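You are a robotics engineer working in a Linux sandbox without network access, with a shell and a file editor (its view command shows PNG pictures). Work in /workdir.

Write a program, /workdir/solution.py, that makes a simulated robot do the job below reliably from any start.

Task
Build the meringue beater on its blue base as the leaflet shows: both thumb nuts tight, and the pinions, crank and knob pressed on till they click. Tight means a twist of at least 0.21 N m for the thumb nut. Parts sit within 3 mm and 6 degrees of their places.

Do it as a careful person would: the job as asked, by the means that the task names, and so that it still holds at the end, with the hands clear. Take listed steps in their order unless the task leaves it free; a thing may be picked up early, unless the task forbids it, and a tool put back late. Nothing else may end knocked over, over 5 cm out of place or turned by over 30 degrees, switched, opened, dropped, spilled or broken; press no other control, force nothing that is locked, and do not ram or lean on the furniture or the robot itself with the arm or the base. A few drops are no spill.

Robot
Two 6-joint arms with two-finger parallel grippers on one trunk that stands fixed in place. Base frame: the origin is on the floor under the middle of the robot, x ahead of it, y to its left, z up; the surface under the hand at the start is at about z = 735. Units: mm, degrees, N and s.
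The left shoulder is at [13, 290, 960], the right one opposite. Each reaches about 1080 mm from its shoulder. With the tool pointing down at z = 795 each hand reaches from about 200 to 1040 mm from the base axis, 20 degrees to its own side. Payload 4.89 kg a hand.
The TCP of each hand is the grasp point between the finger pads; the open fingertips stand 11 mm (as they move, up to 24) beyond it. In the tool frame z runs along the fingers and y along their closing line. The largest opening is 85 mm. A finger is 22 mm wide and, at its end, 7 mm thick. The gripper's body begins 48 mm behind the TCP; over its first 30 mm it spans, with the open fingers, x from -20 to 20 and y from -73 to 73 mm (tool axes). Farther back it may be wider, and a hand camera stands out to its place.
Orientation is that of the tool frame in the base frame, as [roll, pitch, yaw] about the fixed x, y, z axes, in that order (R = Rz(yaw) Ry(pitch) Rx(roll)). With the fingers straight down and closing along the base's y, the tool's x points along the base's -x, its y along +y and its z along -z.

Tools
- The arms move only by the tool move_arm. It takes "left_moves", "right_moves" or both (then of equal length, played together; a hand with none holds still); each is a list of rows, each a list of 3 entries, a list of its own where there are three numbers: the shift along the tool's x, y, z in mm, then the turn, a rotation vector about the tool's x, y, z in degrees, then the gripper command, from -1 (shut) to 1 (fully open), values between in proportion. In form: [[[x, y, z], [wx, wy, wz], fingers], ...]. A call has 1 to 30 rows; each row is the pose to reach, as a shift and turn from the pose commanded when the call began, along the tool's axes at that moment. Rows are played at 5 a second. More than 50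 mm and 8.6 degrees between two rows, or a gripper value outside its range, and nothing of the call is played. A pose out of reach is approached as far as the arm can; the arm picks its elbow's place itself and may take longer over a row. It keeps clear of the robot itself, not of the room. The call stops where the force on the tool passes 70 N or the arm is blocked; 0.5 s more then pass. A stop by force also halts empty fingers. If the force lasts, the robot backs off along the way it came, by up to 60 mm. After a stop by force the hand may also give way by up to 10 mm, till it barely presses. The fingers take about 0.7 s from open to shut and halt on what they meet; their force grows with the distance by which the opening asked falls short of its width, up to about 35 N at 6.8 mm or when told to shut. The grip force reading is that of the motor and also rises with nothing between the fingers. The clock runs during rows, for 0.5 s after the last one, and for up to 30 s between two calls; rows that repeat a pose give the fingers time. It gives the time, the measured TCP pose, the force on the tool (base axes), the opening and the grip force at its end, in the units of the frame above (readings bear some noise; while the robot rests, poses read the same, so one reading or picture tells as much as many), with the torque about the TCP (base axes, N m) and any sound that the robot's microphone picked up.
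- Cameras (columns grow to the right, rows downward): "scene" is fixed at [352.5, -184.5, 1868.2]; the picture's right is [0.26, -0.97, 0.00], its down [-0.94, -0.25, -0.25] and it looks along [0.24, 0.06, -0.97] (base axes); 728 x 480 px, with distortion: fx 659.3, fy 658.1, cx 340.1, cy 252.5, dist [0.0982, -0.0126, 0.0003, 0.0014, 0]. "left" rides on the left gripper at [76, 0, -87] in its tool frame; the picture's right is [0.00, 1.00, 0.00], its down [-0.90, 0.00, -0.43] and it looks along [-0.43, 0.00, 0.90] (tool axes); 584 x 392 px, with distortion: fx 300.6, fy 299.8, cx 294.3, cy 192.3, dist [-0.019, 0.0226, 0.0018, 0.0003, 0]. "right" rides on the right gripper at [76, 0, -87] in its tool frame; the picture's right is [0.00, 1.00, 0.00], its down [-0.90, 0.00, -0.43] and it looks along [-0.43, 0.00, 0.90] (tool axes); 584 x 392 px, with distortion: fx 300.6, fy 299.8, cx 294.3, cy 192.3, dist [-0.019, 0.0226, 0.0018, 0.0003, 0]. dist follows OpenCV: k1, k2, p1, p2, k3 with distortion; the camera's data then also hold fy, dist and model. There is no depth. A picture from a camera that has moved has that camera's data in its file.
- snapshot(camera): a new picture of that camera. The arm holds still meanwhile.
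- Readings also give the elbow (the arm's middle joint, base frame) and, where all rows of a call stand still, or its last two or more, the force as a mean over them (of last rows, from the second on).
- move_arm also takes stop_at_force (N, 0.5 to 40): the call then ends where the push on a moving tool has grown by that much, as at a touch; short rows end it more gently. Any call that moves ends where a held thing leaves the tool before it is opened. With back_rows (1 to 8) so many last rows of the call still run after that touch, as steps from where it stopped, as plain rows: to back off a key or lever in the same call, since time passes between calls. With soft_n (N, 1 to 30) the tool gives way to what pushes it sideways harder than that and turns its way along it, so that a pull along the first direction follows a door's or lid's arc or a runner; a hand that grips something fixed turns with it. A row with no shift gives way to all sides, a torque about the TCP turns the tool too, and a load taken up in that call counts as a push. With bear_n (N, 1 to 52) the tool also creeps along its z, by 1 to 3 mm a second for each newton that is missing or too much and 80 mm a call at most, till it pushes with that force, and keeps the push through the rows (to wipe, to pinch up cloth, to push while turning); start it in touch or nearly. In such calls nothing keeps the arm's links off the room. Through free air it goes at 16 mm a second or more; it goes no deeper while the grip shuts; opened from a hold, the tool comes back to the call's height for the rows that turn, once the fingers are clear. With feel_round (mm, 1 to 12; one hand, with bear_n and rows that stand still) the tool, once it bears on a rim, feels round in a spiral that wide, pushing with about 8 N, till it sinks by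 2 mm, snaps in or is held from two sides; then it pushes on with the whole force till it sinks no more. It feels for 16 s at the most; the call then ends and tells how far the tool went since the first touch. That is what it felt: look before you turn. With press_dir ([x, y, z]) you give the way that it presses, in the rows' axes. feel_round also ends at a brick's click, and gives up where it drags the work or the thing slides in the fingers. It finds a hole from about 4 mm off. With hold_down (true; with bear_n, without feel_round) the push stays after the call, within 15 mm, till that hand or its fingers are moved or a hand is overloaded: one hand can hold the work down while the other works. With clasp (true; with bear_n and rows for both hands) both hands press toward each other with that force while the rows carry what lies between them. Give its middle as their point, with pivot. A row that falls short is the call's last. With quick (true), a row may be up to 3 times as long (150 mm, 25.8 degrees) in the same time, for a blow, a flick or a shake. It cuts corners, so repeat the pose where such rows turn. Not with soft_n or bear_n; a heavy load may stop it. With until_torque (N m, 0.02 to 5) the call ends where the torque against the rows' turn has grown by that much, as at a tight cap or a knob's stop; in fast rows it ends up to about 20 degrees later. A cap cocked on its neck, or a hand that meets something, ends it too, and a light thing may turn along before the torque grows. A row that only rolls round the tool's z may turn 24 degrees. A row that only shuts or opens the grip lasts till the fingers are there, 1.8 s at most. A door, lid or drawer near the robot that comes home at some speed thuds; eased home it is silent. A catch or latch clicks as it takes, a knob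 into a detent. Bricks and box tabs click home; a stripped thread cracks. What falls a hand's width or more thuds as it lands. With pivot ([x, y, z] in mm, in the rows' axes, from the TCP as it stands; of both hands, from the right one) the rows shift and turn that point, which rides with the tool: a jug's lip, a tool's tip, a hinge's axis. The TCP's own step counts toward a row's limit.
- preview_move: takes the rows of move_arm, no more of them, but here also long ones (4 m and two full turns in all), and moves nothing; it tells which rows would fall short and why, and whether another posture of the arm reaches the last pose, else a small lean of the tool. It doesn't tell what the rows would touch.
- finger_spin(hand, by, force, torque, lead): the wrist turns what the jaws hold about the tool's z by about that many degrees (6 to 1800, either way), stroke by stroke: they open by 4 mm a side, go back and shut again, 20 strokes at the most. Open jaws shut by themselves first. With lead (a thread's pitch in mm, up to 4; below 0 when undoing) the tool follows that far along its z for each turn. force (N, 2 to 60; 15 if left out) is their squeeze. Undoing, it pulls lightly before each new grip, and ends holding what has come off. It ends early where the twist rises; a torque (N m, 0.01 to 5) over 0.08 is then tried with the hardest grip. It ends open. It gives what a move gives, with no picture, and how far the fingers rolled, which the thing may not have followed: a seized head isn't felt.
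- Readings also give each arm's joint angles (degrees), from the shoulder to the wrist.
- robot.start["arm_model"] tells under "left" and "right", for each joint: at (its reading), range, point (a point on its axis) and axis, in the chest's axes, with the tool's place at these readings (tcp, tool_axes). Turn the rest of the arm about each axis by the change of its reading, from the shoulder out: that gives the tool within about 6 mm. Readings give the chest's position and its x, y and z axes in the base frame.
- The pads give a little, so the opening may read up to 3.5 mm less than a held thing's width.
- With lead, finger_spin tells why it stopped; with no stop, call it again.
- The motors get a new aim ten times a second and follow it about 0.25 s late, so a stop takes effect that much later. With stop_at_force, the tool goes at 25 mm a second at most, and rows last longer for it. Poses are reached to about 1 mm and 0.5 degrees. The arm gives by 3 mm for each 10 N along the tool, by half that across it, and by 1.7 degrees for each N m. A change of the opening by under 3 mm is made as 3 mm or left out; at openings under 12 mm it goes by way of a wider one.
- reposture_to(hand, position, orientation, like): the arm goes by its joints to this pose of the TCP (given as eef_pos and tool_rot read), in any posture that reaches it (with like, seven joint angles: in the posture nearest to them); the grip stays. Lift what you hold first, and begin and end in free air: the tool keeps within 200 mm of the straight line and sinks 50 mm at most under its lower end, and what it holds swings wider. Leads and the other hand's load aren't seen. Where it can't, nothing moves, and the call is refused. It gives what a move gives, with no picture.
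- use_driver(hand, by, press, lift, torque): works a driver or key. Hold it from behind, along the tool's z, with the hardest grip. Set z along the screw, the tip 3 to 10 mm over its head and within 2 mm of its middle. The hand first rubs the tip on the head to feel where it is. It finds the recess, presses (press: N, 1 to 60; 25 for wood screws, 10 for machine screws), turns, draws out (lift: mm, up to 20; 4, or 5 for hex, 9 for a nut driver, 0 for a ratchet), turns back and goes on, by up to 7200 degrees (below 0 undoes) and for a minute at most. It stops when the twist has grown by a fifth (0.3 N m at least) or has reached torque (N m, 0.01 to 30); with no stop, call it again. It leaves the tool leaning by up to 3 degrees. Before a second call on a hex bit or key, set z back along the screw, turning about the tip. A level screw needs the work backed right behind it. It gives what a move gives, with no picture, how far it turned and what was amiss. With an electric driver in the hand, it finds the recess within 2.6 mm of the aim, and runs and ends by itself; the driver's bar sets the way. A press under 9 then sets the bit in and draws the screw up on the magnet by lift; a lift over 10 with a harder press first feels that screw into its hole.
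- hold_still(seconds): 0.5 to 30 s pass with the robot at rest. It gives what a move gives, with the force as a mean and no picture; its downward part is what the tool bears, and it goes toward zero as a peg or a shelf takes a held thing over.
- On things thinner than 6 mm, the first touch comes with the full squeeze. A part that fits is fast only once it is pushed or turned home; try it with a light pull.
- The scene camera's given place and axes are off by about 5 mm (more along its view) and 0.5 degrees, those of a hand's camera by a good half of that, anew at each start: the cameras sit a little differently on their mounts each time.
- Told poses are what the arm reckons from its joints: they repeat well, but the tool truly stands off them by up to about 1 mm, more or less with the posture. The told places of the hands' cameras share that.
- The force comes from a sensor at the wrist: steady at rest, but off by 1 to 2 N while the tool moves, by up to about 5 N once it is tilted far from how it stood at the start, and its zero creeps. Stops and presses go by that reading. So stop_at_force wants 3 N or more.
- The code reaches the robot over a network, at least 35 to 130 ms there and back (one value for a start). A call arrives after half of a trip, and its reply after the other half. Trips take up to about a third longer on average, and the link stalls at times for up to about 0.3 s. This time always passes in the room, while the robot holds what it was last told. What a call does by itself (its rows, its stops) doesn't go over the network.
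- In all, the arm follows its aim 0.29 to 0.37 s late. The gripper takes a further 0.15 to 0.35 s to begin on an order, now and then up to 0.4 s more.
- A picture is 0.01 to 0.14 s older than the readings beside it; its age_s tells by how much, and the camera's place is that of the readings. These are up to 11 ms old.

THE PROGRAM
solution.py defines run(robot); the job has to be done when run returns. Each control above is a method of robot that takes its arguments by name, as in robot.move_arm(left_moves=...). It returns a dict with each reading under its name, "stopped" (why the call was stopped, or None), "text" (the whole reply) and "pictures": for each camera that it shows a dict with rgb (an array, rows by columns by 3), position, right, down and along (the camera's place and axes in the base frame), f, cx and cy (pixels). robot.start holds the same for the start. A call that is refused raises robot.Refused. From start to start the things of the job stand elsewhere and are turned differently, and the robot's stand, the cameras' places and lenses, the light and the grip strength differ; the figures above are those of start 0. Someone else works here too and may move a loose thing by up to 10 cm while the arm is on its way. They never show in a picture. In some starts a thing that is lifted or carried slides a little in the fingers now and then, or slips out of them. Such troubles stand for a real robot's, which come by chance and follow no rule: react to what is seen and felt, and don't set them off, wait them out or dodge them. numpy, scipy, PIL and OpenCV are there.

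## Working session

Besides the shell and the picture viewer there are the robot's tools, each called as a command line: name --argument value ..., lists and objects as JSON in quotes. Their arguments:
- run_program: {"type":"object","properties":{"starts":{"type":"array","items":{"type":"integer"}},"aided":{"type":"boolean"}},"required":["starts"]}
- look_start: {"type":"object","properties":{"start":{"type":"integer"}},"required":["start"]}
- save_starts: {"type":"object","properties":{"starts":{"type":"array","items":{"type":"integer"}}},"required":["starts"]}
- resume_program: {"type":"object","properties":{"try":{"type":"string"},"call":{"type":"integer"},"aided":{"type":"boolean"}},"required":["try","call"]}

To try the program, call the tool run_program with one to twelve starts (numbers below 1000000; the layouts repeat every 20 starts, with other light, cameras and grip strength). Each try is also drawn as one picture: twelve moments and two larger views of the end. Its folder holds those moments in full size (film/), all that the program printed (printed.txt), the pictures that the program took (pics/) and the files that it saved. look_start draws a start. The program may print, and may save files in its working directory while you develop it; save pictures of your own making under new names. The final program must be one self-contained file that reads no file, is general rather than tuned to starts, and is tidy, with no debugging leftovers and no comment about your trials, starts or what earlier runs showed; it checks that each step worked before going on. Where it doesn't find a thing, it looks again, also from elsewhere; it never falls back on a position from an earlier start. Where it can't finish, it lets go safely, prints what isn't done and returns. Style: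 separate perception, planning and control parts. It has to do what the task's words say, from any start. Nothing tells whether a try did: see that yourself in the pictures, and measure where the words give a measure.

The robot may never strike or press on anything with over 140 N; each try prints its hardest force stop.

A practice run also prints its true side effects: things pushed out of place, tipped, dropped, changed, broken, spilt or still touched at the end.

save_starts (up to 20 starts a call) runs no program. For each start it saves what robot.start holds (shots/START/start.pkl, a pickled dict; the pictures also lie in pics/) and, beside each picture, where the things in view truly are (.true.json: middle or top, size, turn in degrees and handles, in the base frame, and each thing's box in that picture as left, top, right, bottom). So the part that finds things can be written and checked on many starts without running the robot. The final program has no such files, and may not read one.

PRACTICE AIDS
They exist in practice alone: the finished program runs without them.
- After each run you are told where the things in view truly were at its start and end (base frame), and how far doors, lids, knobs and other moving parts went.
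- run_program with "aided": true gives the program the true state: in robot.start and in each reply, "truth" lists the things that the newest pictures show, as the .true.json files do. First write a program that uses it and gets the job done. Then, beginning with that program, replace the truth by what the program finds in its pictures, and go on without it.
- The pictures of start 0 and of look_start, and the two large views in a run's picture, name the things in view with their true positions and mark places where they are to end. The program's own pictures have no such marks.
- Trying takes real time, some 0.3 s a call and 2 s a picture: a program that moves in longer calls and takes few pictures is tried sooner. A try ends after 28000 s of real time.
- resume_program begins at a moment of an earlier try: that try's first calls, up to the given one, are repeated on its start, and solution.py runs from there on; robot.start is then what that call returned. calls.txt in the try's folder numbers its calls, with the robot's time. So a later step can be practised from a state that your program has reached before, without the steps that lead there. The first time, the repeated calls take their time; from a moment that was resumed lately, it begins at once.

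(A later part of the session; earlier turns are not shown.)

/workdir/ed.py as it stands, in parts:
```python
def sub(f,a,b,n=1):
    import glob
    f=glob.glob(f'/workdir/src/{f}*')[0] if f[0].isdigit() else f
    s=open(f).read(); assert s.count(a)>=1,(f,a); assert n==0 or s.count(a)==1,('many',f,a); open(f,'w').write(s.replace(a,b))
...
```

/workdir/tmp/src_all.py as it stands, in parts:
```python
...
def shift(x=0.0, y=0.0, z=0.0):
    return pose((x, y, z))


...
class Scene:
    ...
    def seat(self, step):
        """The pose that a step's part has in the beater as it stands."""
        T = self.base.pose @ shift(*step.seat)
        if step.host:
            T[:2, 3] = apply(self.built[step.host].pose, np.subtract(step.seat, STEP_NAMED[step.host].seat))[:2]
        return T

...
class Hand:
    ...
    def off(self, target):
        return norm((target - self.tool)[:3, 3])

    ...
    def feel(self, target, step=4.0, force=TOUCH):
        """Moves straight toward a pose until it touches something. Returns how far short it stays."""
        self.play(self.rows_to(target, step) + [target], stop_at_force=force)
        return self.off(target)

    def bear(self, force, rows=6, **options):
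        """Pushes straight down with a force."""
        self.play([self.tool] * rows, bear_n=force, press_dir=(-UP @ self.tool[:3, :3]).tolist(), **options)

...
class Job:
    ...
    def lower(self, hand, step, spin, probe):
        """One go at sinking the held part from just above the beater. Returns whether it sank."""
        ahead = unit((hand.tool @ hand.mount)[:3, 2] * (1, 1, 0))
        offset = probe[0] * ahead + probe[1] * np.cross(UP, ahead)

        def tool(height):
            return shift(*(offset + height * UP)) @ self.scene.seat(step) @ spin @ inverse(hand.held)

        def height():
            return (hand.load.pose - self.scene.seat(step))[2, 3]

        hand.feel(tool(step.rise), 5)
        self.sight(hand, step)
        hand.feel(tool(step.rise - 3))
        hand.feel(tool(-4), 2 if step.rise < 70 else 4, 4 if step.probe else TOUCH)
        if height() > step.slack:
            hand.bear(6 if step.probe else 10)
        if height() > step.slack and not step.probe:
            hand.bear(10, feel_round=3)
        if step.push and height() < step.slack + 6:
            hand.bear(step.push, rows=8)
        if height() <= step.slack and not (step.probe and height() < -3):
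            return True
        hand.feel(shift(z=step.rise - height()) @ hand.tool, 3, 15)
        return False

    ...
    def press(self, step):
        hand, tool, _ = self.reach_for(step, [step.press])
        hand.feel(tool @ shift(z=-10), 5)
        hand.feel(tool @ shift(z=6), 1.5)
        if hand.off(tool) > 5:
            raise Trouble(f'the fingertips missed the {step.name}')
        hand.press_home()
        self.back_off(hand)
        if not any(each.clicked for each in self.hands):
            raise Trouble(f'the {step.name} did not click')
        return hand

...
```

```bash
cd /workdir && cat src/50_control.py && sed -n 150,283p src/20_parts.py && cat hooks.py && cat lg.sh
```

```text
# ----------------------------------------------------------------------------
# Control: one arm with its gripper and camera
# ----------------------------------------------------------------------------

ROWS_PER_CALL = 30
TOUCH = 6.0                 # N; a guarded move ends at this push
PRESS_FORCES = (20, 30, 40, 47, 52)
NUT_TORQUE, NUT_PITCH = 0.3, 1.25


class Trouble(Exception):
    """Something did not go as planned."""


class Slip(Trouble):
    """What the hand held has left it."""


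class Hand:
    def __init__(self, robot, name, side):
        self.robot, self.name, self.arm = robot, name, Arm(side)
        self.mount, self.mount_quality = NOMINAL_MOUNT, 0.0
        self.load = self.grip = self.held = None
        self.clicked = False
        self.read(robot.start)
        self.opening = FULL_OPENING

    def read(self, reply):
        angles = reply[f'{self.name}_tool_rot']
        self.tool = pose(reply[f'{self.name}_eef_pos'], Rotation.from_euler('xyz', angles, degrees=True).as_matrix())
        self.width = reply[f'{self.name}_width']
        self.force = np.array(reply[f'{self.name}_ft_force'])
        self.stopped = reply.get('stopped')
        self.clicked |= any(sound in str(reply.get('heard')) for sound in ('snap', 'click'))
        if self.load:
            self.load.pose = self.tool @ self.held

    def holds(self, grip):
        return max(grip.width - 4, 1) < self.width < grip.width + 3

    def play(self, poses, **options):
        """Moves through closely spaced poses. Returns whether it got to the last one."""
        fingers = float(np.clip(2 * self.opening / FULL_OPENING - 1, -1, 1))
        for first in range(0, len(poses), ROWS_PER_CALL):
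            steps = [inverse(self.tool) @ T for T in poses[first:first + ROWS_PER_CALL]]
            rows = [[step[:3, 3].tolist(), rotation_vector(step).tolist(), fingers] for step in steps]
            self.read(self.robot.move_arm(**{f'{self.name}_moves': rows}, **options))
            if self.load and not self.holds(self.grip):
                raise Slip(f'the {self.load.kind.name} slipped out of the fingers')
            if self.stopped:
                return False
        return True

    def rows_to(self, target, step):
        way = inverse(self.tool) @ target
        count = int(max(norm(way[:3, 3]) / step, norm(rotation_vector(way)) / ROW_TURN)) + 1
        return [blend(self.tool, target, (k + 1) / count) for k in range(count)]

    def off(self, target):
        return norm((target - self.tool)[:3, 3])

    def follow(self, rows):
        """Moves through rows that should touch nothing, and comes to rest."""
        arrived = self.play(rows + rows[-1:])
        if arrived and self.off(rows[-1]) > 1.5:
            arrived = self.play([self.tool] * 2) and self.play(self.rows_to(rows[-1], 8))
        if not arrived or self.off(rows[-1]) > 4:
            raise Trouble(f'the {self.name} hand was held up on its way')

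    def move(self, target, step=8.0):
        self.follow(self.rows_to(target, step))

    def feel(self, target, step=4.0, force=TOUCH):
        """Moves straight toward a pose until it touches something. Returns how far short it stays."""
        self.play(self.rows_to(target, step) + [target], stop_at_force=force)
        return self.off(target)

    def bear(self, force, rows=6, **options):
        """Pushes straight down with a force."""
        self.play([self.tool] * rows, bear_n=force, press_dir=(-UP @ self.tool[:3, :3]).tolist(), **options)

    def set_jaws(self, opening):
        if abs(opening - self.opening) > 1:
            self.opening = opening
            self.play([self.tool] * 3)

    def take(self, body, grip):
        """Shuts the fingers on a body, which centres it between them."""
        x, _, z = apply(inverse(self.tool) @ body.pose, grip.point) - apply(grip.held, grip.point)
        self.set_jaws(0)
        if not self.holds(grip):
            raise Trouble(f'the fingers missed the {body.kind.name}')
        self.load, self.grip, self.held = body, grip, shift(x, 0, z) @ grip.held

    def let_go(self):
        self.load = None
        self.set_jaws(self.grip.opening)

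    def press_home(self):
        """Pushes harder and harder until something has clicked."""
        for force in PRESS_FORCES:
            self.bear(force, rows=8)
            if self.clicked:
                break

    def spin(self, degrees):
        """Screws down what lies between the fingers. Returns whether it came tight."""
        self.read(self.robot.finger_spin(hand=self.name, by=degrees, force=15, torque=NUT_TORQUE, lead=NUT_PITCH))
        self.opening = self.width
        return 'torque' in (self.stopped or '')

    def shoot(self):
        data = self.robot.snapshot(camera=self.name)['pictures'][self.name]
        return Picture(data, self.tool, self.mount, self.width)

    def calibrate(self, pictures):
        """Learns how the camera sits from pictures of the open hand, and returns them corrected."""
        mount, quality = find_mount([picture.data for picture in pictures])
        if quality > self.mount_quality:
            self.mount, self.mount_quality = mount, quality
        return [Picture(picture.data, picture.tool, self.mount, picture.opening) for picture in pictures]


def bridge_kind():
    outline = hull((POST_X, 0, 12.1), (-POST_X, 0, 12.1), (0, GEAR_Y, 15.8))
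    shape = Shape(2.0).extruded(outline, 0, 6, [(POST_X, 0, 5.75), (-POST_X, 0, 5.75), (0, GEAR_Y, 6.4)])
    return Kind('bridge', shape, 'grey', [Rest(shift(z=16), 21), Rest(pose(), 5, risk=0)], 1.25,
                grips=grips((0, 11.7, 3), 47.6, {0: 5, 15: 3}, flips=(0, 180))
                + grips((0, 11.7, 3), 47.6, {0: 1.8}, flips=(0, 180), risk=2))


def nut_kind():
    shape = Shape(1.0).turned([(3.9, 0), (7, 0), (7, 6), (13.8, 6), (13.8, 15.2), (13, 16), (3.9, 16)], rims=(3, 4, 6))
    return Kind('nut', shape, 'grey', [Rest(pose(), 15, 0, 0)], 1.15, 2, True,
                grips((0, 0, 11), 27.6, {0: 8, 15: 6, 30: 4}))


def crank_kind():
    shape = Shape(1.0).turned([(4.4, 0), (10, 0), (10, 19), (8.6, 20), (0, 20)], rims=(0, 1, 2))
    shape.extruded(rectangle(8.7, -5.1, CRANK_THROW - 6.2, 5.1), 0, 7.8)
    shape.turned([(0, 0), (8, 0), (8, 9), (2.4, 9), (2.4, 26), (0, 26)], rims=(1, 2, 4), x=CRANK_THROW)
    sides = [Rest(lying(shape, turn(x=90 * s) @ turn(z=-2.4 * s)), 10, risk=1) for s in (1, -1)]
    upright = grips((0, 0, 11), 20, {0: 8.5, 15: 6}, flips=(0, 180))
    slanted = grips((0, 0, 21.3), 20, {70: 4.8}, closing=0, room=12, flips=(0, 180), risk=1)
    endwise = [grip for side in (90, -90)
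               for grip in grips((0, 0, 10), 20, {0: 7.5, 22: 4}, flips=(0, 180), risk=1, axis=turn(x=side))]
    return Kind('crank', shape, 'grey', sides + [Rest(pose(), 7, risk=0, tips=(0, 22, -22))], 1.2,
                grips=upright + slanted + endwise)


def knob_kind():
    shape = Shape(1.0).turned([(3, 0), (8.3, 0), (8, 5.8), (11.65, 18), (12.5, 25), (10.5, 32.1), (5, 35.3), (0, 36)],
                              rims=(0, 1, 5))
    depths = {0: 12, 20: 9, 40: 4.6, 55: 6.5, 62: 6.5, 68: 8.3, 75: 8, 82: 10, 93: 9, 105: 7}
    return Kind('knob', shape, 'rough', [Rest(lying(shape, turn(y=81.5)), 13, risk=1), Rest(pose(), 25, 0, 3)],
                0.9, round=True, grips=grips((0, 0, 24), 25, depths))


def rack_kind():
    shape = Shape(4.0).extruded(rectangle(-67.5, -38, 67.5, 38), 0, 7)
    shape.extruded(rectangle(-67.5, -26, 67.5, 26), 122, 130, [(x, 0, 17.7) for x in (RACK_HOLE_X, -RACK_HOLE_X)])
    for x in (-67.5, 60.5):
        shape.extruded(rectangle(x, -26, x + 7, 26), 7, 122, edges=False, corners=True)
    return Kind('rack', shape, 'grey', [Rest(pose(), 6, 180)], 0.95)


def block_kind():
    shape = Shape(2.0).extruded(rectangle(-23, -23, 23, 23), 0, 18, [(0, 0, 4.5)])
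    return Kind('block', shape, 'wood', [Rest(pose(), 17, 90)], 1.15)


def bridge_rest_kind():
    shape = Shape(3.0).extruded(rectangle(-104, -15, 104, 27), 0, 5)
    for x in (-61, 49):
        shape.extruded(rectangle(x, -15, x + 12, 27), 5, 16)
    return Kind('bridge rest', shape, 'wood', [], np.inf)


def leaflet_kind():
    shape = Shape(8.0).extruded(rectangle(-210.5, 0, 210.5, 300), -3, 0)
    return Kind('leaflet', shape, 'foreign', [Rest(shift(z=4.5) @ turn(x=60), 4, depth=250)], 1.2)


BASE, JAR, SEAL, DECK, WHISK = base_kind(), jar_kind(), seal_kind(), deck_kind(), whisk_kind()
PINION, GEAR, BRIDGE, NUT = pinion_kind(), gear_kind(), bridge_kind(), nut_kind()
CRANK, KNOB, RACK, BLOCK = crank_kind(), knob_kind(), rack_kind(), block_kind()
BRIDGE_REST, LEAFLET = bridge_rest_kind(), leaflet_kind()


@dataclass(eq=False)
class Body:
    """A thing and where it is believed to be."""
    kind: Kind
    pose: np.ndarray
    built_in: bool = False

    @property
    def middle(self):
        return apply(self.pose, self.kind.shape.middle)

    @property
    def loose(self):
        """Whether it is a part that still waits to be built in."""
        return bool(self.kind.grips) and not self.built_in

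    def distance(self, points, reach=np.inf):
        return self.kind.shape.distance(apply(inverse(self.pose), points), reach)


def pressing(height):
    """The shut fingertips, upright on a part's top."""
    return grips((0, 0, height), 0, {0: 0}, room=0)[0]


@dataclass(eq=False)
class Step:
    """One part of the leaflet."""
    name: str
    kind: Kind
    seat: tuple             # of the part's origin, in the frame of the base
    rise: float             # this far above its seat it is still free of the beater
    slack: float = 2.5      # this far above its seat it may come to rest when lowered
    host: str = None        # the earlier part that it is centred on, where not the base
    probe: bool = False     # it would swing in the fingers if dragged, so it is tried at several spots instead
    push: float = 0.0       # with this force it is pushed down before it is let go
    press: Grip = None      # how it is pressed home
    screw: Grip = None      # how it is screwed tight


STEPS = [
    Step('jar', JAR, (0, 0, 15), 12),
    Step('seal', SEAL, (0, 0, 120), 14, 8, 'jar'),
    Step('deck', DECK, (0, 0, 132), 63, 2.5, push=17),
    Step('left whisk', WHISK, (-WHISK_X, WHISK_Y, 24.5), 123, 3, 'deck'),
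    Step('right whisk', WHISK, (WHISK_X, WHISK_Y, 24.5), 123, 3, 'deck'),
    Step('left pinion', PINION, (-WHISK_X, WHISK_Y, 148), 23, 5, 'left whisk', press=pressing(16)),
    Step('right pinion', PINION, (WHISK_X, WHISK_Y, 148), 23, 5, 'right whisk', press=pressing(16)),
    Step('drive gear', GEAR, (0, GEAR_Y, 134), 23, 3, 'deck'),
    Step('bridge', BRIDGE, (0, 0, 166), 31, 3),
    Step('left thumb nut', NUT, (-POST_X, 0, 172), 23, 11, screw=NUT.grips[0]),
    Step('right thumb nut', NUT, (POST_X, 0, 172), 23, 11, screw=NUT.grips[0]),
    Step('crank', CRANK, (0, GEAR_Y, 176), 21, 7, 'bridge', press=pressing(20)),
    Step('knob', KNOB, (CRANK_THROW, GEAR_Y, 185), 24, 8, 'crank', probe=True, press=pressing(36)),
]
STEP_NAMED = {step.name: step for step in STEPS}


def finger_blocks(opening):
    """The corners, in the tool frame, of convex blocks that make up the fingers."""
    y, tip = opening / 2, fingertip(opening)
    pad = rectangle(y, tip - PAD_LENGTH, y + PAD_THICKNESS, tip)
    bone = rectangle(y + 6, tip - 40, y + 14, tip - 6)
    links = [(y - 1, tip - 42), (y + 14, tip - 37), (y + 34, tip - 45), (y / 2 + 54, -66), (y / 2 - 1, -66)]
    return [np.array([(x, side * u, v) for u, v in outline for x in (-half, half)])
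            for outline, half in ((pad, PAD_WIDTH / 2), (bone, 8), (links, 19)) for side in (1, -1)]
# ---- dev instrumentation (appended by build.py; never in the final file)
import pickle, time as _time, os, traceback
np.set_printoptions(precision=1,suppress=True,linewidth=200)
_log=open('log.txt','w'); _S={'t':0,'n':0,'job':None}
def log(*a): print(f"{_S['t']:6.1f}",*a,file=_log,flush=True)
def _wrap(owner,name,after=None,before=None):
    f=getattr(owner,name) if owner else globals()[name]
    def g(*a,**k):
        c=before(*a,**k) if before else None
        r=f(*a,**k)
        if after: after(r,c,*a,**k)
        return r
    setattr(owner,name,g) if owner else globals().__setitem__(name,g)
def _pz(T): return f"{T[:3,3]-(0,0,735)} h{heading(T):.1f} t{tilt(T):.1f}"
def _read(r,c,h,reply):
    _S['t']=reply['time']; h.reply=reply
    hp=[l for l in reply.get('text','').split('\n') if 'hardest press' in l]
    if hp and hp!=_S.get('hp'): _S['hp']=hp; log('   ARMPRESS',hp[0],h.name,h.tool[:3,3]); print('ARMPRESS',hp[0])
    if reply.get('heard'): log('   HEARD',reply['heard'])
    s=reply.get('stopped')
    if s and 'changed by as much' not in s: log('   STOP',s[:160],reply.get('stops so far',''))
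    if s and h.load and h.load.kind is BASE: log('   tow stop',h.tool[:3,3],h.force,h.width)
    if 'fingers rolled' in reply: log('   spun',reply['fingers rolled'],reply.get('strokes'),h.tool[:3,3],rotation_vector(h.tool@turn(y=180)))
_wrap(Hand,'read',_read)
def _st(h): return f"{h.name[0]} {h.tool[:3,3]} w{h.width} F{h.force}"+(f" load {_pz(h.load.pose)}" if h.load else '')
_wrap(Hand,'feel',lambda r,c,h,*a,**k: (h.stopped or r>2) and log(f'   touch short {r:.1f}' if h.stopped else f'   FELL SHORT {r:.1f}',_st(h)))
_wrap(Hand,'bear',lambda r,c,h,f,*a,**k: log(f'   bear {f} {k}',_st(h),h.reply['text'].split('\n')[-1][:150] if 'feel_round' in k else ''))
_wrap(Hand,'play',lambda r,c,h,poses,**k: not k and len(poses)>6 and h.off(poses[-1])>3 and log('   OFF',(poses[-1]-h.tool)[:3,3],h.tool[:3,3],len(poses),h.reply['text'][:160].replace('\n','|')))
_wrap(Hand,'take',lambda r,c,h,b,g: log(f'  took {b.kind.name} lean {g.lean}',_st(h)))
_wrap(Hand,'let_go',before=lambda h: log('  let go',_st(h)))
_wrap(Hand,'calibrate',lambda r,c,h,p: log('mount',h.name,h.mount[:3,3],round(h.mount_quality,2)))
def _shoot(h):
    r=h.robot.snapshot(camera=h.name); d=r['pictures'][h.name]; p=Picture(d,h.tool,h.mount,h.width); p.n=_S['n']; _S['n']+=1
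    sc=_S['job'].scene; _S['truth']=r.get('truth')
    pickle.dump({'png':cv2.imencode('.png',d['rgb'])[1],'data':{k:v for k,v in d.items() if k!='rgb'},'tool':h.tool,'mount':h.mount,'width':h.width,'hand':h.name,'t':_S['t'],'truth':r.get('truth'),
      'bodies':[(b.kind.name,b.pose,b.built_in) for b in sc.bodies],'built':{k:sc.bodies.index(b) for k,b in sc.built.items()},'bench':(sc.bench.low,sc.bench.high),'load':sc.bodies.index(h.load) if h.load else None,'held':h.held},open(f'p{p.n:03d}.pkl','wb'))
    _S['last']=p.n; return p
Hand.shoot=_shoot
def _P(): return f"p{_S['last']}"
_wrap(None,'detect',lambda r,c,o,k,others: log(f'   {_P()} detect',k.name,' '.join(f'{s:.2f}/{support(k,T,nearest_pictures(o.pictures,Body(k,T),others),others):.2f}@{Body(k,T).middle[0]:.0f},{Body(k,T).middle[1]:.0f}' for s,T in r[:3])))
_wrap(None,'refit_loose',lambda r,c,sc,b,*a: log(f'   {_P()} refit',None if r is None else f'{apply(r,b.middle)-b.middle} {rotation_vector(r)}',_pz(b.pose)))
_wrap(None,'seen_in_hand',lambda r,c,p,k,held,pt: norm((r-held)[:3,3])>.01 and log(f'   {_P()} in hand',apply(r,pt)-apply(held,pt),rotation_vector(r@inverse(held)),f'sup {support(k,p.tool@r,[p]):.2f}'))
_wrap(None,'track_beater',lambda r,c,sc,p: r or log(f'   {_P()} TRACK FAILED',_pz(sc.base.pose)))
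_wrap(None,'find_seat',lambda r,c,sc,st,p: log(f'   {_P()} seat',r,(sc.seat(st)-c)[:3,3],'base',_pz(sc.base.pose),('host '+_pz(inverse(sc.base.pose@shift(z=-735))@sc.built[st.host].pose)) if st.host else ''),before=lambda sc,st,p: sc.seat(st))
_wrap(None,'find_beater',lambda r,c,sc,p: log(f'   {_P()} FIND BEATER',r,_pz(sc.base.pose)))
def _seated(r,c,sc,st,p):
    b=sc.built[st.name]; log(f'  {_P()} seated',st.name,bool(r),(b.pose-sc.seat(st))[:3,3],f'tilt {tilt(b.pose):.1f} yaw {wrap(heading(b.pose)-heading(sc.base.pose)):.1f} sup {support(b.kind,b.pose,p,sc.others(b)):.2f} col {colour_share(sc,b,p):.2f}',_tr(b))
_wrap(None,'shows_built',_seated)
def _tr(b):
    t=[t for t in _S.get('truth') or [] if b.kind.name in t['name']]
    if not t: return ''
    t=min(t,key=lambda t:norm(b.middle-t['centre'])); return f"| true z {t['centre'][2]:.0f} tilt {t['tilt']}"
_wrap(Job,'set_in_anew',before=lambda j,s: log('ANEW',s.name))
_wrap(None,'front_evidence',lambda r,c,*a: log('front',round(r,2)))
_wrap(None,'plan_tow',lambda r,c,sc,arms,goal: log('TOW',round(out_of_reach(arms,sc.base.pose),1),r and ((r.spot.pose-sc.base.pose)[:3,3],r.grip.point)))
_wrap(Job,'__init__',lambda r,c,j,robot: _S.update(job=j))
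_wrap(Job,'carry',before=lambda j,m,*a: log(f"CARRY {m.body.kind.name} {'LR'[m.arm.side<0]} lean {m.grip.lean} cost {m.cost:.0f} from {m.body.middle[:2]} to",'seat' if m.spot.seat else _pz(m.spot.pose)))
_wrap(Job,'press',before=lambda j,s: log('PRESS',s.name))
_wrap(Job,'screw',before=lambda j,s: log('SCREW',s.name))
_wrap(Job,'recover',before=lambda j: log('recover'))
_wrap(Trouble,'__init__',before=lambda e,m: log('TROUBLE',m))
_run=run
def run(robot):
    t=_time.process_time()
    try: _run(robot)
    except Exception: log(traceback.format_exc()); print(traceback.format_exc()[-700:])
    print(f"sim {_S['t']:.0f}s cpu {_time.process_time()-t:.0f}s pics {_S['n']}"); log('END')
#!/bin/sh
# lg.sh RUN : short view of the logs of a run
for d in runs/$1*; do echo "== $d"; grep -E "TROUBLE|ANEW|ARMPRESS|FELL|FAILED|thud|crack|FIND|Error|Traceback|TOW|feel_round|in hand|END|bear 6" $d/log.txt | grep -v STOP | cut -c1-${2:-130}; done
```

```bash
cd /workdir && cat src/37_scene.py && cat build.py
```

```text
# ----------------------------------------------------------------------------
# Perception, part 3: keeping track of where everything is
# ----------------------------------------------------------------------------

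SEARCH_ORDER = (LEAFLET, BASE, DECK, RACK, SEAL, GEAR, BRIDGE, JAR, NUT, PINION, WHISK, CRANK, BLOCK, KNOB)
MOVED_BY = 110.0            # someone may move a thing this far


class Scene:
    """What is believed about the bench and the things on it."""

    def __init__(self):
        self.bench = Bench(*WHOLE_AREA)
        self.bodies = []
        self.built = {}             # the body that fills each step so far
        self.beater_lost = False
        self.floor = BENCH_Z        # the height that the arms stay above
        self.shunned = []           # tool poses at which something has just gone wrong

    def all(self, kind):
        return [body for body in self.bodies if body.kind is kind]

    def lacks(self, kind):
        return len(self.all(kind)) < kind.count

    def others(self, body):
        carrier = BRIDGE_REST if body.kind is BRIDGE else None
        return [other for other in self.bodies if other is not body and other.kind is not carrier]

    @property
    def base(self):
        return self.all(BASE)[0]

    @property
    def beater(self):
        return [self.base, *self.built.values()]

    def unknown_height(self):
        """The height of the tallest thing that has not been found."""
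        return max([kind.shape.bounds[1][2] for kind in (BASE, JAR, WHISK, RACK) if self.lacks(kind)] + [0])

    def put(self, body, T):
        """Notes that a body has been seen on the bench at T."""
        body.pose, body.built_in = T, body.kind is BASE
        if body not in self.bodies:
            self.bodies.append(body)
        if body.kind is BRIDGE and T[2, 3] > BENCH_Z + 10:
            self.bodies = [other for other in self.bodies if other.kind is not BRIDGE_REST]
            self.bodies.append(Body(BRIDGE_REST, T @ shift(z=-16)))

    def forget(self, body):
        if body.loose:
            self.bodies.remove(body)

    def build_in(self, step, body):
        body.built_in, self.built[step.name] = True, body

    def take_out(self, step):
        self.built.pop(step.name).built_in = False

    def move_beater(self, motion):
        for body in self.beater:
            body.pose = motion @ body.pose

    def seat(self, step):
        """The pose that a step's part has in the beater as it stands."""
        T = self.base.pose @ shift(*step.seat)
        if step.host:
            T[:2, 3] = apply(self.built[step.host].pose, np.subtract(step.seat, STEP_NAMED[step.host].seat))[:2]
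        return T

    def overview(self, pictures, low, high, known):
        """The pictures laid over an area, with the known bodies left out."""
        low = np.clip(low, self.bench.low, self.bench.high - MOVED_BY)
        overview = Overview(pictures, low, np.clip(high, low + MOVED_BY, self.bench.high))
        if not self.lacks(LEAFLET):
            overview.confine(self.bench)
        for body in known:
            overview.hide(body)
        return overview


def find_near(scene, body, pictures, others):
    """The pose at which the pictures show a body on the bench near its last place, or None."""
    reach = MOVED_BY + body.kind.shape.size / 2
    overview = scene.overview(pictures, body.middle[:2] - reach, body.middle[:2] + reach, others)
    found = [T for score, T in detect(overview, body.kind, others)
             if score >= 0.88 * body.kind.sure and not overlaps(Body(body.kind, T), others)]
    return found[0] if found else None


def refit_loose(scene, body, picture, earlier):
    """The small motion that brings a loose body onto a new picture, or None if it is not there."""
    others = scene.others(body)
    backing, T = settle(body.kind, body.pose, [picture], others, radius=4.5)
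    expected = support(body.kind, body.pose, earlier, others)
    if backing < np.clip(0.55 * expected, 0.15, 0.25) or norm(Body(body.kind, T).middle - body.middle) > 4:
        return None
    return fit([Body(body.kind, T)], [picture] + earlier, resting_freedom(body.kind, T), others) @ T @ inverse(body.pose)


def track_beater(scene, pictures):
    """Fits the beater to the pictures. Returns whether it is there."""
    base = scene.base
    scene.move_beater(shift(*base.pose[:2, 3], BENCH_Z) @ turn(z=heading(base.pose)) @ inverse(base.pose))
    loose = [body for body in scene.bodies if body not in scene.beater]
    firm = [body for body in scene.beater if body.kind in (BASE, DECK, BRIDGE)]
    rest = [body for body in scene.bodies if body not in firm]
    motion = fit(firm, pictures, np.array([2, 2, 0.6, 0.05, 0.05, 1.5]), rest, reaches=(6, 4, 3, 2, 1.5, 1.5))
    moved = [Body(body.kind, motion @ body.pose) for body in scene.beater]
    backing = max(support(body.kind, body.pose, pictures, [b for b in moved if b is not body] + loose)
                  for body in moved if body.kind in (BASE, DECK))
    if backing >= 0.4:
        scene.move_beater(motion)
    return backing >= 0.4


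def find_beater(scene, pictures):
    """Finds the beater anew after it has been moved. Returns whether that worked."""
    base = scene.base
    loose = [body for body in scene.bodies if body not in scene.beater]
    reach = MOVED_BY + base.kind.shape.size / 2
    overview = scene.overview(pictures, base.middle[:2] - reach, base.middle[:2] + reach, loose)
    for _, T in detect(overview, BASE, loose)[:3]:
        turned = heading(T) - heading(base.pose)
        motion = T @ turn(z=wrap(turned, 180) - turned) @ inverse(base.pose)
        scene.move_beater(motion)
        if track_beater(scene, pictures):
            return True
        scene.move_beater(inverse(motion))
    return False


def refit_built(scene, body, pictures, freedom):
    """The pose that the pictures give for a part in the beater."""
    others, T = scene.others(body), body.pose
    centre = apply(T, (0, 0, 118 if body.kind is WHISK else body.kind.shape.middle[2]))
    if body.kind.round and body.kind.rests[0].period:
        T = search(body.kind, T, pictures, others, 1.5, np.arange(0, body.kind.rests[0].period, 3))[0]
    return fit([Body(body.kind, T)], pictures, freedom, others, centre=centre) @ T


def refit_host(scene, step, pictures):
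    """Fits the part on which a step's part is centred, taking it to stand level on its own seat."""
    body = scene.built[step.host]
    body.pose = shift(*body.pose[:2, 3], scene.seat(STEP_NAMED[step.host])[2, 3]) @ turn(z=heading(body.pose))
    if body.kind is CRANK and len(pictures) > 1:
        body.pose = search(CRANK, body.pose, pictures, scene.others(body), 1.5, spins=np.arange(0, 360, 3))[0]
    body.pose = refit_built(scene, body, pictures, np.array([1, 1, 0.3, 0.3, 0.3, 6 if body.kind is CRANK else 0.5]))


def find_seat(scene, step, pictures):
    """Brings the beater, and in it the place for a step's part, up to date. Returns whether it is there."""
    before = scene.seat(step)
    if not (track_beater(scene, pictures) or find_beater(scene, pictures)):
        return False
    if step.host and step.name not in scene.built:
        refit_host(scene, step, pictures)
    change, sight = (scene.seat(step) - before)[:3, 3], unit(before[:3, 3] - pictures[0].eye)
    if len(pictures) == 1 and sight[2] > -0.7 and norm(change) < 4:     # one flat view tells little about distance
        scene.move_beater(shift(*(-(change @ sight) * sight)))
    return True


def colour_share(scene, body, pictures):
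    """How much of a body's visible skin shows its colour; 1 for kinds that have no clear one."""
    if body.kind.colour in ('glass', 'rough'):
        return 1.0
    skin, values = apply(body.pose, body.kind.shape.skin), [0.0]
    for picture in pictures:
        layer = colour_layers(picture, wood_colour(picture))[body.kind.colour]
        values += list(picture.sample(layer, picture.project(skin)[None])[0][picture.visible(skin, scene.bodies)])
    return np.mean(values)


def shows_built(scene, step, pictures):
    """Whether the pictures show a step's part on the beater. Where they do, its pose is brought up to date."""
    body = scene.built[step.name]
    before, body.pose = body.pose, refit_built(scene, body, pictures, np.array([1, 1, 2, 1, 1, 2]))
    if min(support(body.kind, body.pose, pictures, scene.others(body)), colour_share(scene, body, pictures)) > 0.2:
        return True
    body.pose = before
    return False


def sits_well(scene, step, slack):
    """Whether a step's part is in its place, at most `slack` too high."""
    T = scene.built[step.name].pose
    x, y, z = (T - scene.seat(step))[:3, 3]
    return np.hypot(x, y) < 4 and -4.5 < z < slack and tilt(T) < 6


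def fallen(body):
    """A first guess at the pose of a body that has left the hand."""
    rest = max(body.kind.rests, key=lambda rest: rest.pose[2, :3] @ body.pose[2, :3])
    return shift(*body.middle[:2], BENCH_Z) @ rest.pose


def seen_in_hand(picture, kind, held, grip_point):
    """The pose in the tool frame of a held part. It changes only where the picture clearly shows
    that the part has slid or swung between the pads."""
    T, across = picture.tool @ held, picture.tool[:3, 1]
    centre, down = apply(T, grip_point), -unit(UP - across * across[2])
    slides = np.array([a * down + b * np.cross(down, across) for a in np.arange(-3, 10.1, 0.5) for b in range(-5, 6)])
    options = [(support(kind, T, [picture]) + 0.08, T)]
    for swings, play, doubt in (((0,), 0.01, 0), ((-20, -14, -9, -5, 5, 9, 14, 20), 1.5, 0.15)):
        guesses = []
        for swing in swings:
            swung = about(centre, turn(*(swing * across))) @ T
            scores = edge_scores(picture, kind, swung, (), slides, 0.8, 300)[0] - 0.01 * norm(slides)
            guesses.append((scores.max(), shift(*slides[scores.argmax()]) @ swung))
        guess = max(guesses, key=lambda option: option[0])[1]
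        fitted = fit([Body(kind, guess)], [picture], np.array([0.8, 0.2, 0.8, 0.05, play, 0.05]),
                     reaches=(3, 2, 1.5, 1.5), axes=picture.tool[:3, :3], centre=centre) @ guess
        options.append((support(kind, fitted, [picture]) - doubt, fitted))
    return inverse(picture.tool) @ max(options, key=lambda option: option[0])[1]
import glob, sys, re
def source(final=False, upto='99'):
    parts=[open(f).read().rstrip('\n') for f in sorted(glob.glob('/workdir/src/*.py')) if f.split('/')[-1][:2]<=upto]
    text='\n\n\n'.join(parts)+'\n'
    if final:
        text=re.sub(r'\n*# ?BEGINDEV.*?# ?ENDDEV\n','\n',text,flags=re.S)
        text=''.join(l for l in text.splitlines(True) if not l.rstrip().endswith('#DEV'))
    return text
if __name__=='__main__':
    text=source('--final' in sys.argv)
    extra=[a for a in sys.argv[1:] if a.endswith('.py')]
    for f in extra: text+='\n\n'+open(f).read()
    open('/workdir/solution.py','w').write(text); compile(text,'solution.py','exec'); print(len(text.splitlines()),'lines')
```

```bash
cd /workdir && for d in runs/018*; do echo "== $d"; awk '/CARRY deck/{f=1} /CARRY whisk/{if(f==1)f=2} f==1' $d/log.txt | grep -E "touch|bear|let go|seated|TROUBLE" | cut -c1-200; awk '/CARRY knob/{f=1} f==1' $d/log.txt | grep -E "touch|bear|let go|seated|TROUBLE|HEARD|PRESS" | cut -c1-170; done
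```

```text
== runs/018_start1
 233.1    touch short 9.0 r [ 747.9 -109.7  897.1] w14.5 F[ 2.9 -0.9 -0.4] load [ 760.4 -109.8  136.8] h-89.5 t0.2
 234.9    bear 10 {} r [ 748.3 -109.7  894. ] w14.5 F[ 2.3 -3.   7.2] load [ 761.  -109.8  133.8] h-89.5 t0.5 
 237.2    bear 17 {'rows': 8} r [ 748.2 -109.5  891.7] w14.5 F[-0.1 -3.8 15.2] load [ 760.8 -109.4  131.5] h-89.6 t0.3 
 237.2   let go r [ 748.2 -109.5  891.7] w14.5 F[-0.1 -3.8 15.2] load [ 760.8 -109.4  131.5] h-89.6 t0.3
 242.8   p27 seated deck True [ 0.2  0.2 -0.1] tilt 0.4 yaw 0.0 sup 0.71 col 0.66 | true z 884 tilt 1
1259.1    touch short 3.5 l [ 500.1 -146.1  762.2] w24.8 F[ 0.2  0.9 -0.4] load [ 500.1 -121.9    9.5] h-89.9 t81.9
1259.1   let go l [ 500.1 -146.1  762.2] w24.8 F[ 0.2  0.9 -0.4] load [ 500.1 -121.9    9.5] h-89.9 t81.9
1320.2    touch short 19.1 r [ 770.8 -160.5  973.6] w24.4 F[-0.8 -0.6  0.3] load [ 782.1 -157.6  199.6] h15.1 t0.3
1322.1    bear 6 {} r [ 770.8 -161.5  972.5] w24.4 F[-0.5 -2.1  5.4] load [ 782.4 -158.5  198.6] h14.9 t0.2 
1327.8    touch short 20.7 r [ 773.7 -160.   975.4] w24.4 F[-0.6  0.1 -0.2] load [ 785.1 -156.7  201.4] h15.2 t0.3
1329.7    bear 6 {} r [ 773.6 -159.6  975. ] w24.4 F[ 0.3 -0.5  5.3] load [ 785.2 -156.3  201.1] h15.1 t0.4 
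1337.2    touch short 4.9 r [ 769.9 -161.6  959.2] w24.4 F[-0.7  0.2  0.9] load [ 781.7 -158.6  185.3] h14.7 t0.4
1337.2   let go r [ 769.9 -161.6  959.2] w24.4 F[-0.7  0.2  0.9] load [ 781.7 -158.6  185.3] h14.7 t0.4
1342.2   p115 seated knob True [-0.1 -0.1  0.4] tilt 1.4 yaw 152.7 sup 0.58 col 1.00 | true z 938 tilt 2
1342.2 PRESS knob
1353.7    touch short 4.5 r [ 781.  -158.4  979.2] w0.0 F[-0.5  0.7  2.2]
1356.0    HEARD snap
1356.0    bear 20 {'rows': 8} r [ 781.6 -158.9  977.6] w0.0 F[-2.2 -2.9 19.9] 
1359.5   p117 seated knob True [ 0.  -0.7  0.7] tilt 0.8 yaw 53.7 sup 0.32 col 1.00 | true z 937 tilt 2
== runs/018_start13
 280.4    touch short 6.6 r [799.2 -80.4 895.4] w14.4 F[-0.1 -0.3  1.2] load [799.2 -93.  134.7] h179.6 t0.1
 282.2    bear 10 {} r [799.7 -80.2 895.1] w14.4 F[-2.7 -0.9  9.6] load [799.5 -92.8 134.4] h179.6 t0.4 
 284.4    bear 17 {'rows': 8} r [800.1 -80.3 892.7] w14.4 F[ 0.8 -2.3 14.8] load [799.9 -92.9 132. ] h179.6 t0.4 
 284.4   let go r [800.1 -80.3 892.7] w14.4 F[ 0.8 -2.3 14.8] load [799.9 -92.9 132. ] h179.6 t0.4
 290.2   p32 seated deck True [ 0.4  0.2 -0.1] tilt 0.2 yaw 0.1 sup 0.71 col 0.64 | true z 884 tilt 0
1316.8    touch short 5.9 l [752.  -98.4 959. ] w24.7 F[ 0.1 -2.1  1.7] load [ 751.8 -110.6  185.3] h-90.5 t0.3
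1316.8   let go l [752.  -98.4 959. ] w24.7 F[ 0.1 -2.1  1.7] load [ 751.8 -110.6  185.3] h-90.5 t0.3
1321.9   p114 seated knob True [-1.1 -0.1  1.7] tilt 0.9 yaw -90.4 sup 0.59 col 1.00 | true z 938 tilt 2
1321.9 PRESS knob
1340.7    touch short 4.1 r [ 750.8 -110.4  979.4] w0.0 F[-0.2  0.6  1.6]
1342.9    HEARD snap
1342.9    bear 20 {'rows': 8} r [ 750.4 -110.4  977.4] w0.0 F[-4.1  1.  19.2] 
1346.4   p116 seated knob True [-3.  -1.6  1.7] tilt 2.5 yaw 143.8 sup 0.65 col 1.00 | true z 937 tilt 2
== runs/018_start2
 214.3    touch short 10.1 r [811.2 -26.1 898.7] w14.4 F[-0.9  0.2  0.4] load [823.2 -25.8 137.8] h-89.2 t0.3
 216.3    bear 10 {} r [810.9 -26.  897.4] w14.4 F[-5.8 -0.3  7.4] load [823.  -25.7 136.6] h-89.2 t0.5 
 228.5    STOP stopped in row 6 (right hand): it sank and bears again, or is held from two sides; the commanded pose is now the measured one 
 228.5    bear 10 {'feel_round': 3} r [810.3 -27.  893.3] w14.4 F[-0.1  0.7 -1. ] load [821.7 -26.3 132.2] h-88.7 t1.4 stopped in row 6 (right hand): it sank and bears again, or is held from two sides
 230.9    bear 17 {'rows': 8} r [810.4 -27.  892.7] w14.4 F[-2.5 -0.9 15.5] load [822.  -26.3 131.6] h-88.7 t1.2 
 230.9   let go r [810.4 -27.  892.7] w14.4 F[-2.5 -0.9 15.5] load [822.  -26.3 131.6] h-88.7 t1.2
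 236.8   p25 seated deck True [-0.3  0.1 -0.2] tilt 0.2 yaw 0.5 sup 0.72 col 0.65 | true z 884 tilt 0
1289.2    touch short 5.0 l [833.6 -68.9 959.1] w24.9 F[ 0.7 -0.2  2.4] load [843.7 -74.3 186.1] h-28.0 t0.2
1289.2   let go l [833.6 -68.9 959.1] w24.9 F[ 0.7 -0.2  2.4] load [843.7 -74.3 186.1] h-28.0 t0.2
1294.5   p111 seated knob True [ 1.7 -0.8  0.4] tilt 1.6 yaw -87.0 sup 0.59 col 1.00 | true z 938 tilt 2
1294.5 PRESS knob
1317.8    touch short 6.6 r [845.8 -75.5 979.5] w0.0 F[-0.5  0.   2.8]
1320.1    HEARD snap
1320.1    bear 20 {'rows': 8} r [845.9 -76.  977.4] w0.0 F[-1.3 -0.9 20.5] 
1323.9   p113 seated knob True [ 0.9 -0.2  2.3] tilt 1.0 yaw -128.9 sup 0.44 col 1.00 | true z 937 tilt 2
== runs/018_start8
 313.7    touch short 42.0 r [809.5 -94.8 930.8] w14.4 F[-0.6 -0.2 -0.2] load [821.  -95.2 170.3] h-91.9 t0.1
 315.6    bear 10 {} r [809.4 -95.1 920.9] w14.4 F[-3.   0.   0.4] load [820.9 -95.4 160.4] h-91.9 t0.2 
 336.1    bear 10 {'feel_round': 3} r [807.7 -95.7 896.3] w14.4 F[ 3.9 13.6  5.2] load [819.7 -95.7 136. ] h-90.9 t1.0 chest axes: [[1.0, 0.0, 0.0], [0.0, 1.0, -0.0004], [0.0, 0.0004, 1.0]]
 338.5    bear 17 {'rows': 8} r [807.6 -95.9 896. ] w14.4 F[ 0.8 13.6 14.9] load [819.6 -95.8 135.7] h-90.9 t1.1 
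 354.4    touch short 7.0 r [806.3 -96.7 895.8] w14.4 F[0.4 0.1 0.9] load [818.  -96.6 135.4] h-90.0 t0.3
 356.3    bear 10 {} r [806.3 -96.7 895.7] w14.4 F[-1.5 -0.3  7.5] load [817.9 -96.7 135.3] h-90.0 t0.1 
 366.9    STOP stopped in row 6 (right hand): it sank and bears again, or is held from two sides; the commanded pose is now the measured one 
 366.9    bear 10 {'feel_round': 3} r [805.3 -96.1 893.6] w14.4 F[ 0.1 -0.4 -0.5] load [816.9 -96.  133.2] h-90.0 t0.3 stopped in row 6 (right hand): it sank and bears again, or is held from two sides
 369.3    bear 17 {'rows': 8} r [805.4 -96.1 893.2] w14.4 F[-3.4 -1.1 15.8] load [817.1 -96.  132.8] h-90.1 t0.4 
 369.3   let go r [805.4 -96.1 893.2] w14.4 F[-3.4 -1.1 15.8] load [817.1 -96.  132.8] h-90.1 t0.4
 375.5   p34 seated deck True [-0.5  0.7  0.5] tilt 0.1 yaw 0.1 sup 0.74 col 0.67 | true z 884 tilt 0
 115.0    touch short 3.3 r [ 520.2 -207.7  763.8] w24.8 F[ 0.2 -0.6  0.9] load [ 520.1 -182.1    9.1] h-91.2 t81.5
 115.0   let go r [ 520.2 -207.7  763.8] w24.8 F[ 0.2 -0.6  0.9] load [ 520.1 -182.1    9.1] h-91.2 t81.5
 162.2    touch short 2.9 r [775.3 -81.3 861.6] w4.0 F[ 0.1  0.  -1.3] load [821.5 -95.3  14.7] h-16.8 t0.2
 162.2   let go r [775.3 -81.3 861.6] w4.0 F[ 0.1  0.  -1.3] load [821.5 -95.3  14.7] h-16.8 t0.2
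 167.2   p17 seated jar True [0.2 0.  0.7] tilt 0.5 yaw 74.9 sup 0.42 col 1.00 | true z 806 tilt 0
 217.6   let go l [536.1 177.7 769.9] w7.6 F[0.9 0.2 2.5] load [539.7  30.2  13.8] h92.4 t87.2
 264.9    touch short 6.9 l [778.9 -68.6 883.1] w9.4 F[ 0.6  0.5 -2.2] load [819.8 -94.7 122.7] h148.1 t0.0
 264.9   let go l [778.9 -68.6 883.1] w9.4 F[ 0.6  0.5 -2.2] load [819.8 -94.7 122.7] h148.1 t0.0
 270.1   p27 seated seal True [0.1 0.1 2.7] tilt 1.8 yaw -120.1 sup 0.72 col 0.57 | true z 865 tilt 3
 313.7    touch short 42.0 r [809.5 -94.8 930.8] w14.4 F[-0.6 -0.2 -0.2] load [821.  -95.2 170.3] h-91.9 t0.1
 315.6    bear 10 {} r [809.4 -95.1 920.9] w14.4 F[-3.   0.   0.4] load [820.9 -95.4 160.4] h-91.9 t0.2 
 336.1    bear 10 {'feel_round': 3} r [807.7 -95.7 896.3] w14.4 F[ 3.9 13.6  5.2] load [819.7 -95.7 136. ] h-90.9 t1.0 chest axes: [[1.0, 0.0, 0.0], [0.0, 1.0, -0.0004], 
 338.5    bear 17 {'rows': 8} r [807.6 -95.9 896. ] w14.4 F[ 0.8 13.6 14.9] load [819.6 -95.8 135.7] h-90.9 t1.1 
 354.4    touch short 7.0 r [806.3 -96.7 895.8] w14.4 F[0.4 0.1 0.9] load [818.  -96.6 135.4] h-90.0 t0.3
 356.3    bear 10 {} r [806.3 -96.7 895.7] w14.4 F[-1.5 -0.3  7.5] load [817.9 -96.7 135.3] h-90.0 t0.1 
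 366.9    STOP stopped in row 6 (right hand): it sank and bears again, or is held from two sides; the commanded pose is now the measured one 
 366.9    bear 10 {'feel_round': 3} r [805.3 -96.1 893.6] w14.4 F[ 0.1 -0.4 -0.5] load [816.9 -96.  133.2] h-90.0 t0.3 stopped in row 6 (right hand): it sank and bears ag
 369.3    bear 17 {'rows': 8} r [805.4 -96.1 893.2] w14.4 F[-3.4 -1.1 15.8] load [817.1 -96.  132.8] h-90.1 t0.4 
 369.3   let go r [805.4 -96.1 893.2] w14.4 F[-3.4 -1.1 15.8] load [817.1 -96.  132.8] h-90.1 t0.4
 375.5   p34 seated deck True [-0.5  0.7  0.5] tilt 0.1 yaw 0.1 sup 0.74 col 0.67 | true z 884 tilt 0
 426.5    touch short 4.3 r [805.9 -75.9 909.3] w7.9 F[0.1 0.2 1.3] load [805.5 -76.6  25.1] h-0.0 t0.3
 426.5   let go r [805.9 -75.9 909.3] w7.9 F[0.1 0.2 1.3] load [805.5 -76.6  25.1] h-0.0 t0.3
 431.7   p40 seated left whisk True [ 1.8 -1.  -0. ] tilt 0.7 yaw 90.0 sup 0.76 col 0.78 | true z 829 tilt 0
 502.6    touch short 3.9 l [ 799.1 -108.7  909. ] w7.9 F[ 1.1 -0.2  0.1] load [ 804.1 -117.9   23.9] h-45.1 t0.1
 502.6   let go l [ 799.1 -108.7  909. ] w7.9 F[ 1.1 -0.2  0.1] load [ 804.1 -117.9   23.9] h-45.1 t0.1
 507.8   p48 seated right whisk True [ 0.5 -0.1  0.2] tilt 0.2 yaw 44.7 sup 0.75 col 0.60 | true z 829 tilt 0
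 558.9    touch short 7.4 r [806.6 -75.3 915.2] w20.5 F[ 0.1 -0.1  2.1] load [805.8 -75.7 151.7] h14.7 t0.2
 558.9   let go r [806.6 -75.3 915.2] w20.5 F[ 0.1 -0.1  2.1] load [805.8 -75.7 151.7] h14.7 t0.2
 564.0   p54 seated left pinion True [-0.3  0.4  3.9] tilt 0.6 yaw 105.8 sup 0.40 col 0.68 | true z 892 tilt 0
 564.0 PRESS left pinion
 576.1    HEARD snap
 576.1    bear 20 {'rows': 8} r [805.2 -75.7 923.7] w0.0 F[-3.2 -1.2 20.8] 
 579.7   p56 seated left pinion True [-0.5  0.4  2.8] tilt 0.5 yaw 138.5 sup 0.38 col 0.69 | true z 891 tilt 0
 613.1 TROUBLE the pinion slipped out of the fingers
 613.1   let go r [ 929.8 -198.6  782.9] w0.0 F[0.3 0.  0.8] load [ 929.7 -198.6   21.3] h8.3 t0.2
 680.5    touch short 7.1 r [ 806.  -116.5  912.1] w21.2 F[0.6 0.3 1.6] load [ 805.8 -116.7  151.2] h0.2 t0.0
 680.5   let go r [ 806.  -116.5  912.1] w21.2 F[0.6 0.3 1.6] load [ 805.8 -116.7  151.2] h0.2 t0.0
 685.5   p67 seated right pinion True [-0.1 -0.2  4. ] tilt 0.9 yaw 90.3 sup 0.39 col 0.71 | true z 892 tilt 0
 685.5 PRESS right pinion
 699.0    bear 20 {'rows': 8} r [ 805.5 -117.8  924.6] w0.0 F[-4.2 -1.1 20.7] 
 701.4    HEARD snap
 701.4    bear 30 {'rows': 8} r [ 805.3 -117.8  923.6] w0.0 F[-5.7 -2.  29.4] 
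 705.1   p69 seated right pinion True [-0.2  0.8  2.5] tilt 0.6 yaw 123.4 sup 0.37 col 0.66 | true z 891 tilt 0
 749.5    touch short 4.4 r [837.7 -96.4 920.7] w10.4 F[0.3 0.1 1.7] load [837.7 -96.1 135. ] h15.1 t0.3
 749.5   let go r [837.7 -96.4 920.7] w10.4 F[0.3 0.1 1.7] load [837.7 -96.1 135. ] h15.1 t0.3
 754.5   p75 seated drive gear True [ 1.1  0.3 -1.2] tilt 0.5 yaw 104.9 sup 0.34 col 0.42 | true z 897 tilt 0
 789.7    touch short 5.8 r [829.8 -95.9 921. ] w47.5 F[0.6 0.6 1.8] load [818.1 -95.8 167.1] h-90.0 t0.1
 789.7   let go r [829.8 -95.9 921. ] w47.5 F[0.6 0.6 1.8] load [818.1 -95.8 167.1] h-90.0 t0.1
 794.7   p81 seated bridge True [ 0.2 -0.1  0.5] tilt 0.8 yaw 0.1 sup 0.89 col 0.71 | true z 904 tilt 0
 832.3    touch short 11.8 r [818.3 -14.6 942.3] w27.4 F[0.5 0.1 1.6] load [817.8 -14.4 180.6] h-44.8 t0.2
 832.3   let go r [818.3 -14.6 942.3] w27.4 F[0.5 0.1 1.6] load [817.8 -14.4 180.6] h-44.8 t0.2
 837.5   p87 seated left thumb nut True [-0.2 -0.1  7.4] tilt 0.2 yaw 45.2 sup 0.67 col 0.72 | true z 922 tilt 0
1027.9   p89 seated left thumb nut True [-0.2  0.3  0.3] tilt 0.6 yaw 45.1 sup 0.74 col 0.72 | true z 915 tilt 0
1065.2    touch short 19.2 r [ 818.  -178.   949.4] w28.1 F[-0.2  0.6  2. ] load [ 818.3 -177.7  187.5] h134.6 t0.5
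1067.1    bear 10 {} r [ 817.5 -178.4  942.3] w28.1 F[ 0.5 -0.1  8.4] load [ 817.7 -178.   180.4] h134.7 t0.4 
1067.1   let go r [ 817.5 -178.4  942.3] w28.1 F[ 0.5 -0.1  8.4] load [ 817.7 -178.   180.4] h134.7 t0.4
1072.7   p95 seated right thumb nut True [ 0.3 -1.   7.6] tilt 0.2 yaw -135.3 sup 0.63 col 0.74 | true z 922 tilt 0
1263.2   p97 seated right thumb nut True [ 0.3 -0.4  0.8] tilt 0.5 yaw -135.3 sup 0.72 col 0.57 | true z 915 tilt 0
1311.5    touch short 2.7 r [549.6  -0.4 772.9] w19.4 F[3.7 0.1 2. ] load [560.3  -0.3   3.3] h90.0 t22.1
1311.5   let go r [549.6  -0.4 772.9] w19.4 F[3.7 0.1 2. ] load [560.3  -0.3   3.3] h90.0 t22.1
1352.2    touch short 6.7 r [837.5 -96.4 939.2] w20.2 F[1.  1.  2.4] load [837.5 -96.3 177.8] h-90.1 t0.1
1352.2   let go r [837.5 -96.4 939.2] w20.2 F[1.  1.  2.4] load [837.5 -96.3 177.8] h-90.1 t0.1
1357.5   p107 seated crank True [ 0.3 -0.7  0.7] tilt 0.7 yaw 0.8 sup 0.46 col 0.94 | true z 925 tilt 1
1357.5 PRESS crank
1369.5    touch short 5.2 r [838.4 -96.1 955. ] w0.0 F[0.5 0.9 2.4]
1371.8    HEARD snap
1371.8    bear 20 {'rows': 8} r [838.4 -95.5 953.6] w0.0 F[-1.5  0.4 19.3] 
1375.3   p109 seated crank True [-0.2 -1.4 -0.5] tilt 1.2 yaw 1.4 sup 0.61 col 0.93 | true z 924 tilt 1
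1427.4    touch short 17.8 r [ 826.7 -148.5  973.7] w24.5 F[2.8 0.1 1.1] load [ 838.1 -145.4  199.6] h15.0 t0.1
1429.4    bear 6 {} r [ 826.8 -148.8  967.7] w24.5 F[ 2.9 -0.2  1.9] load [ 838.2 -145.7  193.6] h15.0 t0.1 
1429.4   let go r [ 826.8 -148.8  967.7] w24.5 F[ 2.9 -0.2  1.9] load [ 838.2 -145.7  193.6] h15.0 t0.1
1434.6   p117 seated knob True [ 1.2 -0.7  7.2] tilt 1.3 yaw 63.2 sup 0.33 col 1.00 | true z 938 tilt 2
1434.6 PRESS knob
1446.6 TROUBLE the fingertips missed the knob
1452.0   p119 seated knob False [ 1.2 -0.7  7.2] tilt 1.3 yaw 63.2 sup 0.00 col 1.00 | true z 938 tilt 2
1468.0   p121 seated knob True [ 0.1 -0.7  2.6] tilt 0.3 yaw -125.8 sup 0.41 col 1.00 | true z 938 tilt 2
1468.0 PRESS knob
1492.4    HEARD snap
1492.4    bear 20 {'rows': 8} r [ 839.  -146.5  978.2] w0.0 F[ 0.7 -2.1 19.2] 
1496.1   p123 seated knob True [-0.4 -1.2  2.3] tilt 0.4 yaw -128.7 sup 0.47 col 1.00 | true z 937 tilt 2
```

```bash
cd /workdir && cp -r src tmp/src_ctx7 && cat ed.py && cat > /tmp/e.py <<'EOF'
import sys; sys.path.insert(0,'/workdir')
from ed import *
sub('50','''    def set_jaws(self, opening):''','''    def sink(self, force):
        """Pushes straight down with a force for as long as the tool gives way."""
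        for _ in range(8):
            before = self.tool[2, 3]
            self.bear(force)
            if before - self.tool[2, 3] < 2:
                break

    def set_jaws(self, opening):''')
sub('60','''        if height() > step.slack:
            hand.bear(6 if step.probe else 10)
        if height() > step.slack and not step.probe:
            hand.bear(10, feel_round=3)
        if step.push and height() < step.slack + 6:
            hand.bear(step.push, rows=8)
''','''        if height() > step.slack:
            hand.sink(6 if step.probe else 10)
        push_home()
        if height() > step.slack and not step.probe:
            hand.bear(10, feel_round=3)
            push_home()
''')
sub('60','''        hand.feel(tool(step.rise), 5)
''','''        def push_home():
            if step.push and height() < step.slack + 6:
                hand.sink(step.push)

        hand.feel(tool(step.rise), 5)
''')
sub('60','''        hand.feel(tool @ shift(z=-10), 5)
        hand.feel(tool @ shift(z=6), 1.5)
        if hand.off(tool) > 5:
''','''        home = shift(z=(self.scene.seat(step) - self.scene.built[step.name].pose)[2, 3]) @ tool
        hand.feel(tool @ shift(z=-10), 5)
        hand.feel(home @ shift(z=6), 1.5)
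        if not -4 < (hand.tool - home)[2, 3] < step.slack + 4:
''')
EOF
python3 /tmp/e.py && python3 build.py hooks.py
```

```text
def sub(f,a,b,n=1):
    import glob
    f=glob.glob(f'/workdir/src/{f}*')[0] if f[0].isdigit() else f
    s=open(f).read(); assert s.count(a)>=1,(f,a); assert n==0 or s.count(a)==1,('many',f,a); open(f,'w').write(s.replace(a,b))
def between(f,a,b,new):
    """replace from the start of a up to (not including) b; b=None: to the end"""
    import glob
    f=glob.glob(f'/workdir/src/{f}*')[0] if f[0].isdigit() else f
    s=open(f).read(); i=s.index(a); j=len(s) if b is None else s.index(b,i+1); open(f,'w').write(s[:i]+new+s[j:])
2316 lines
```

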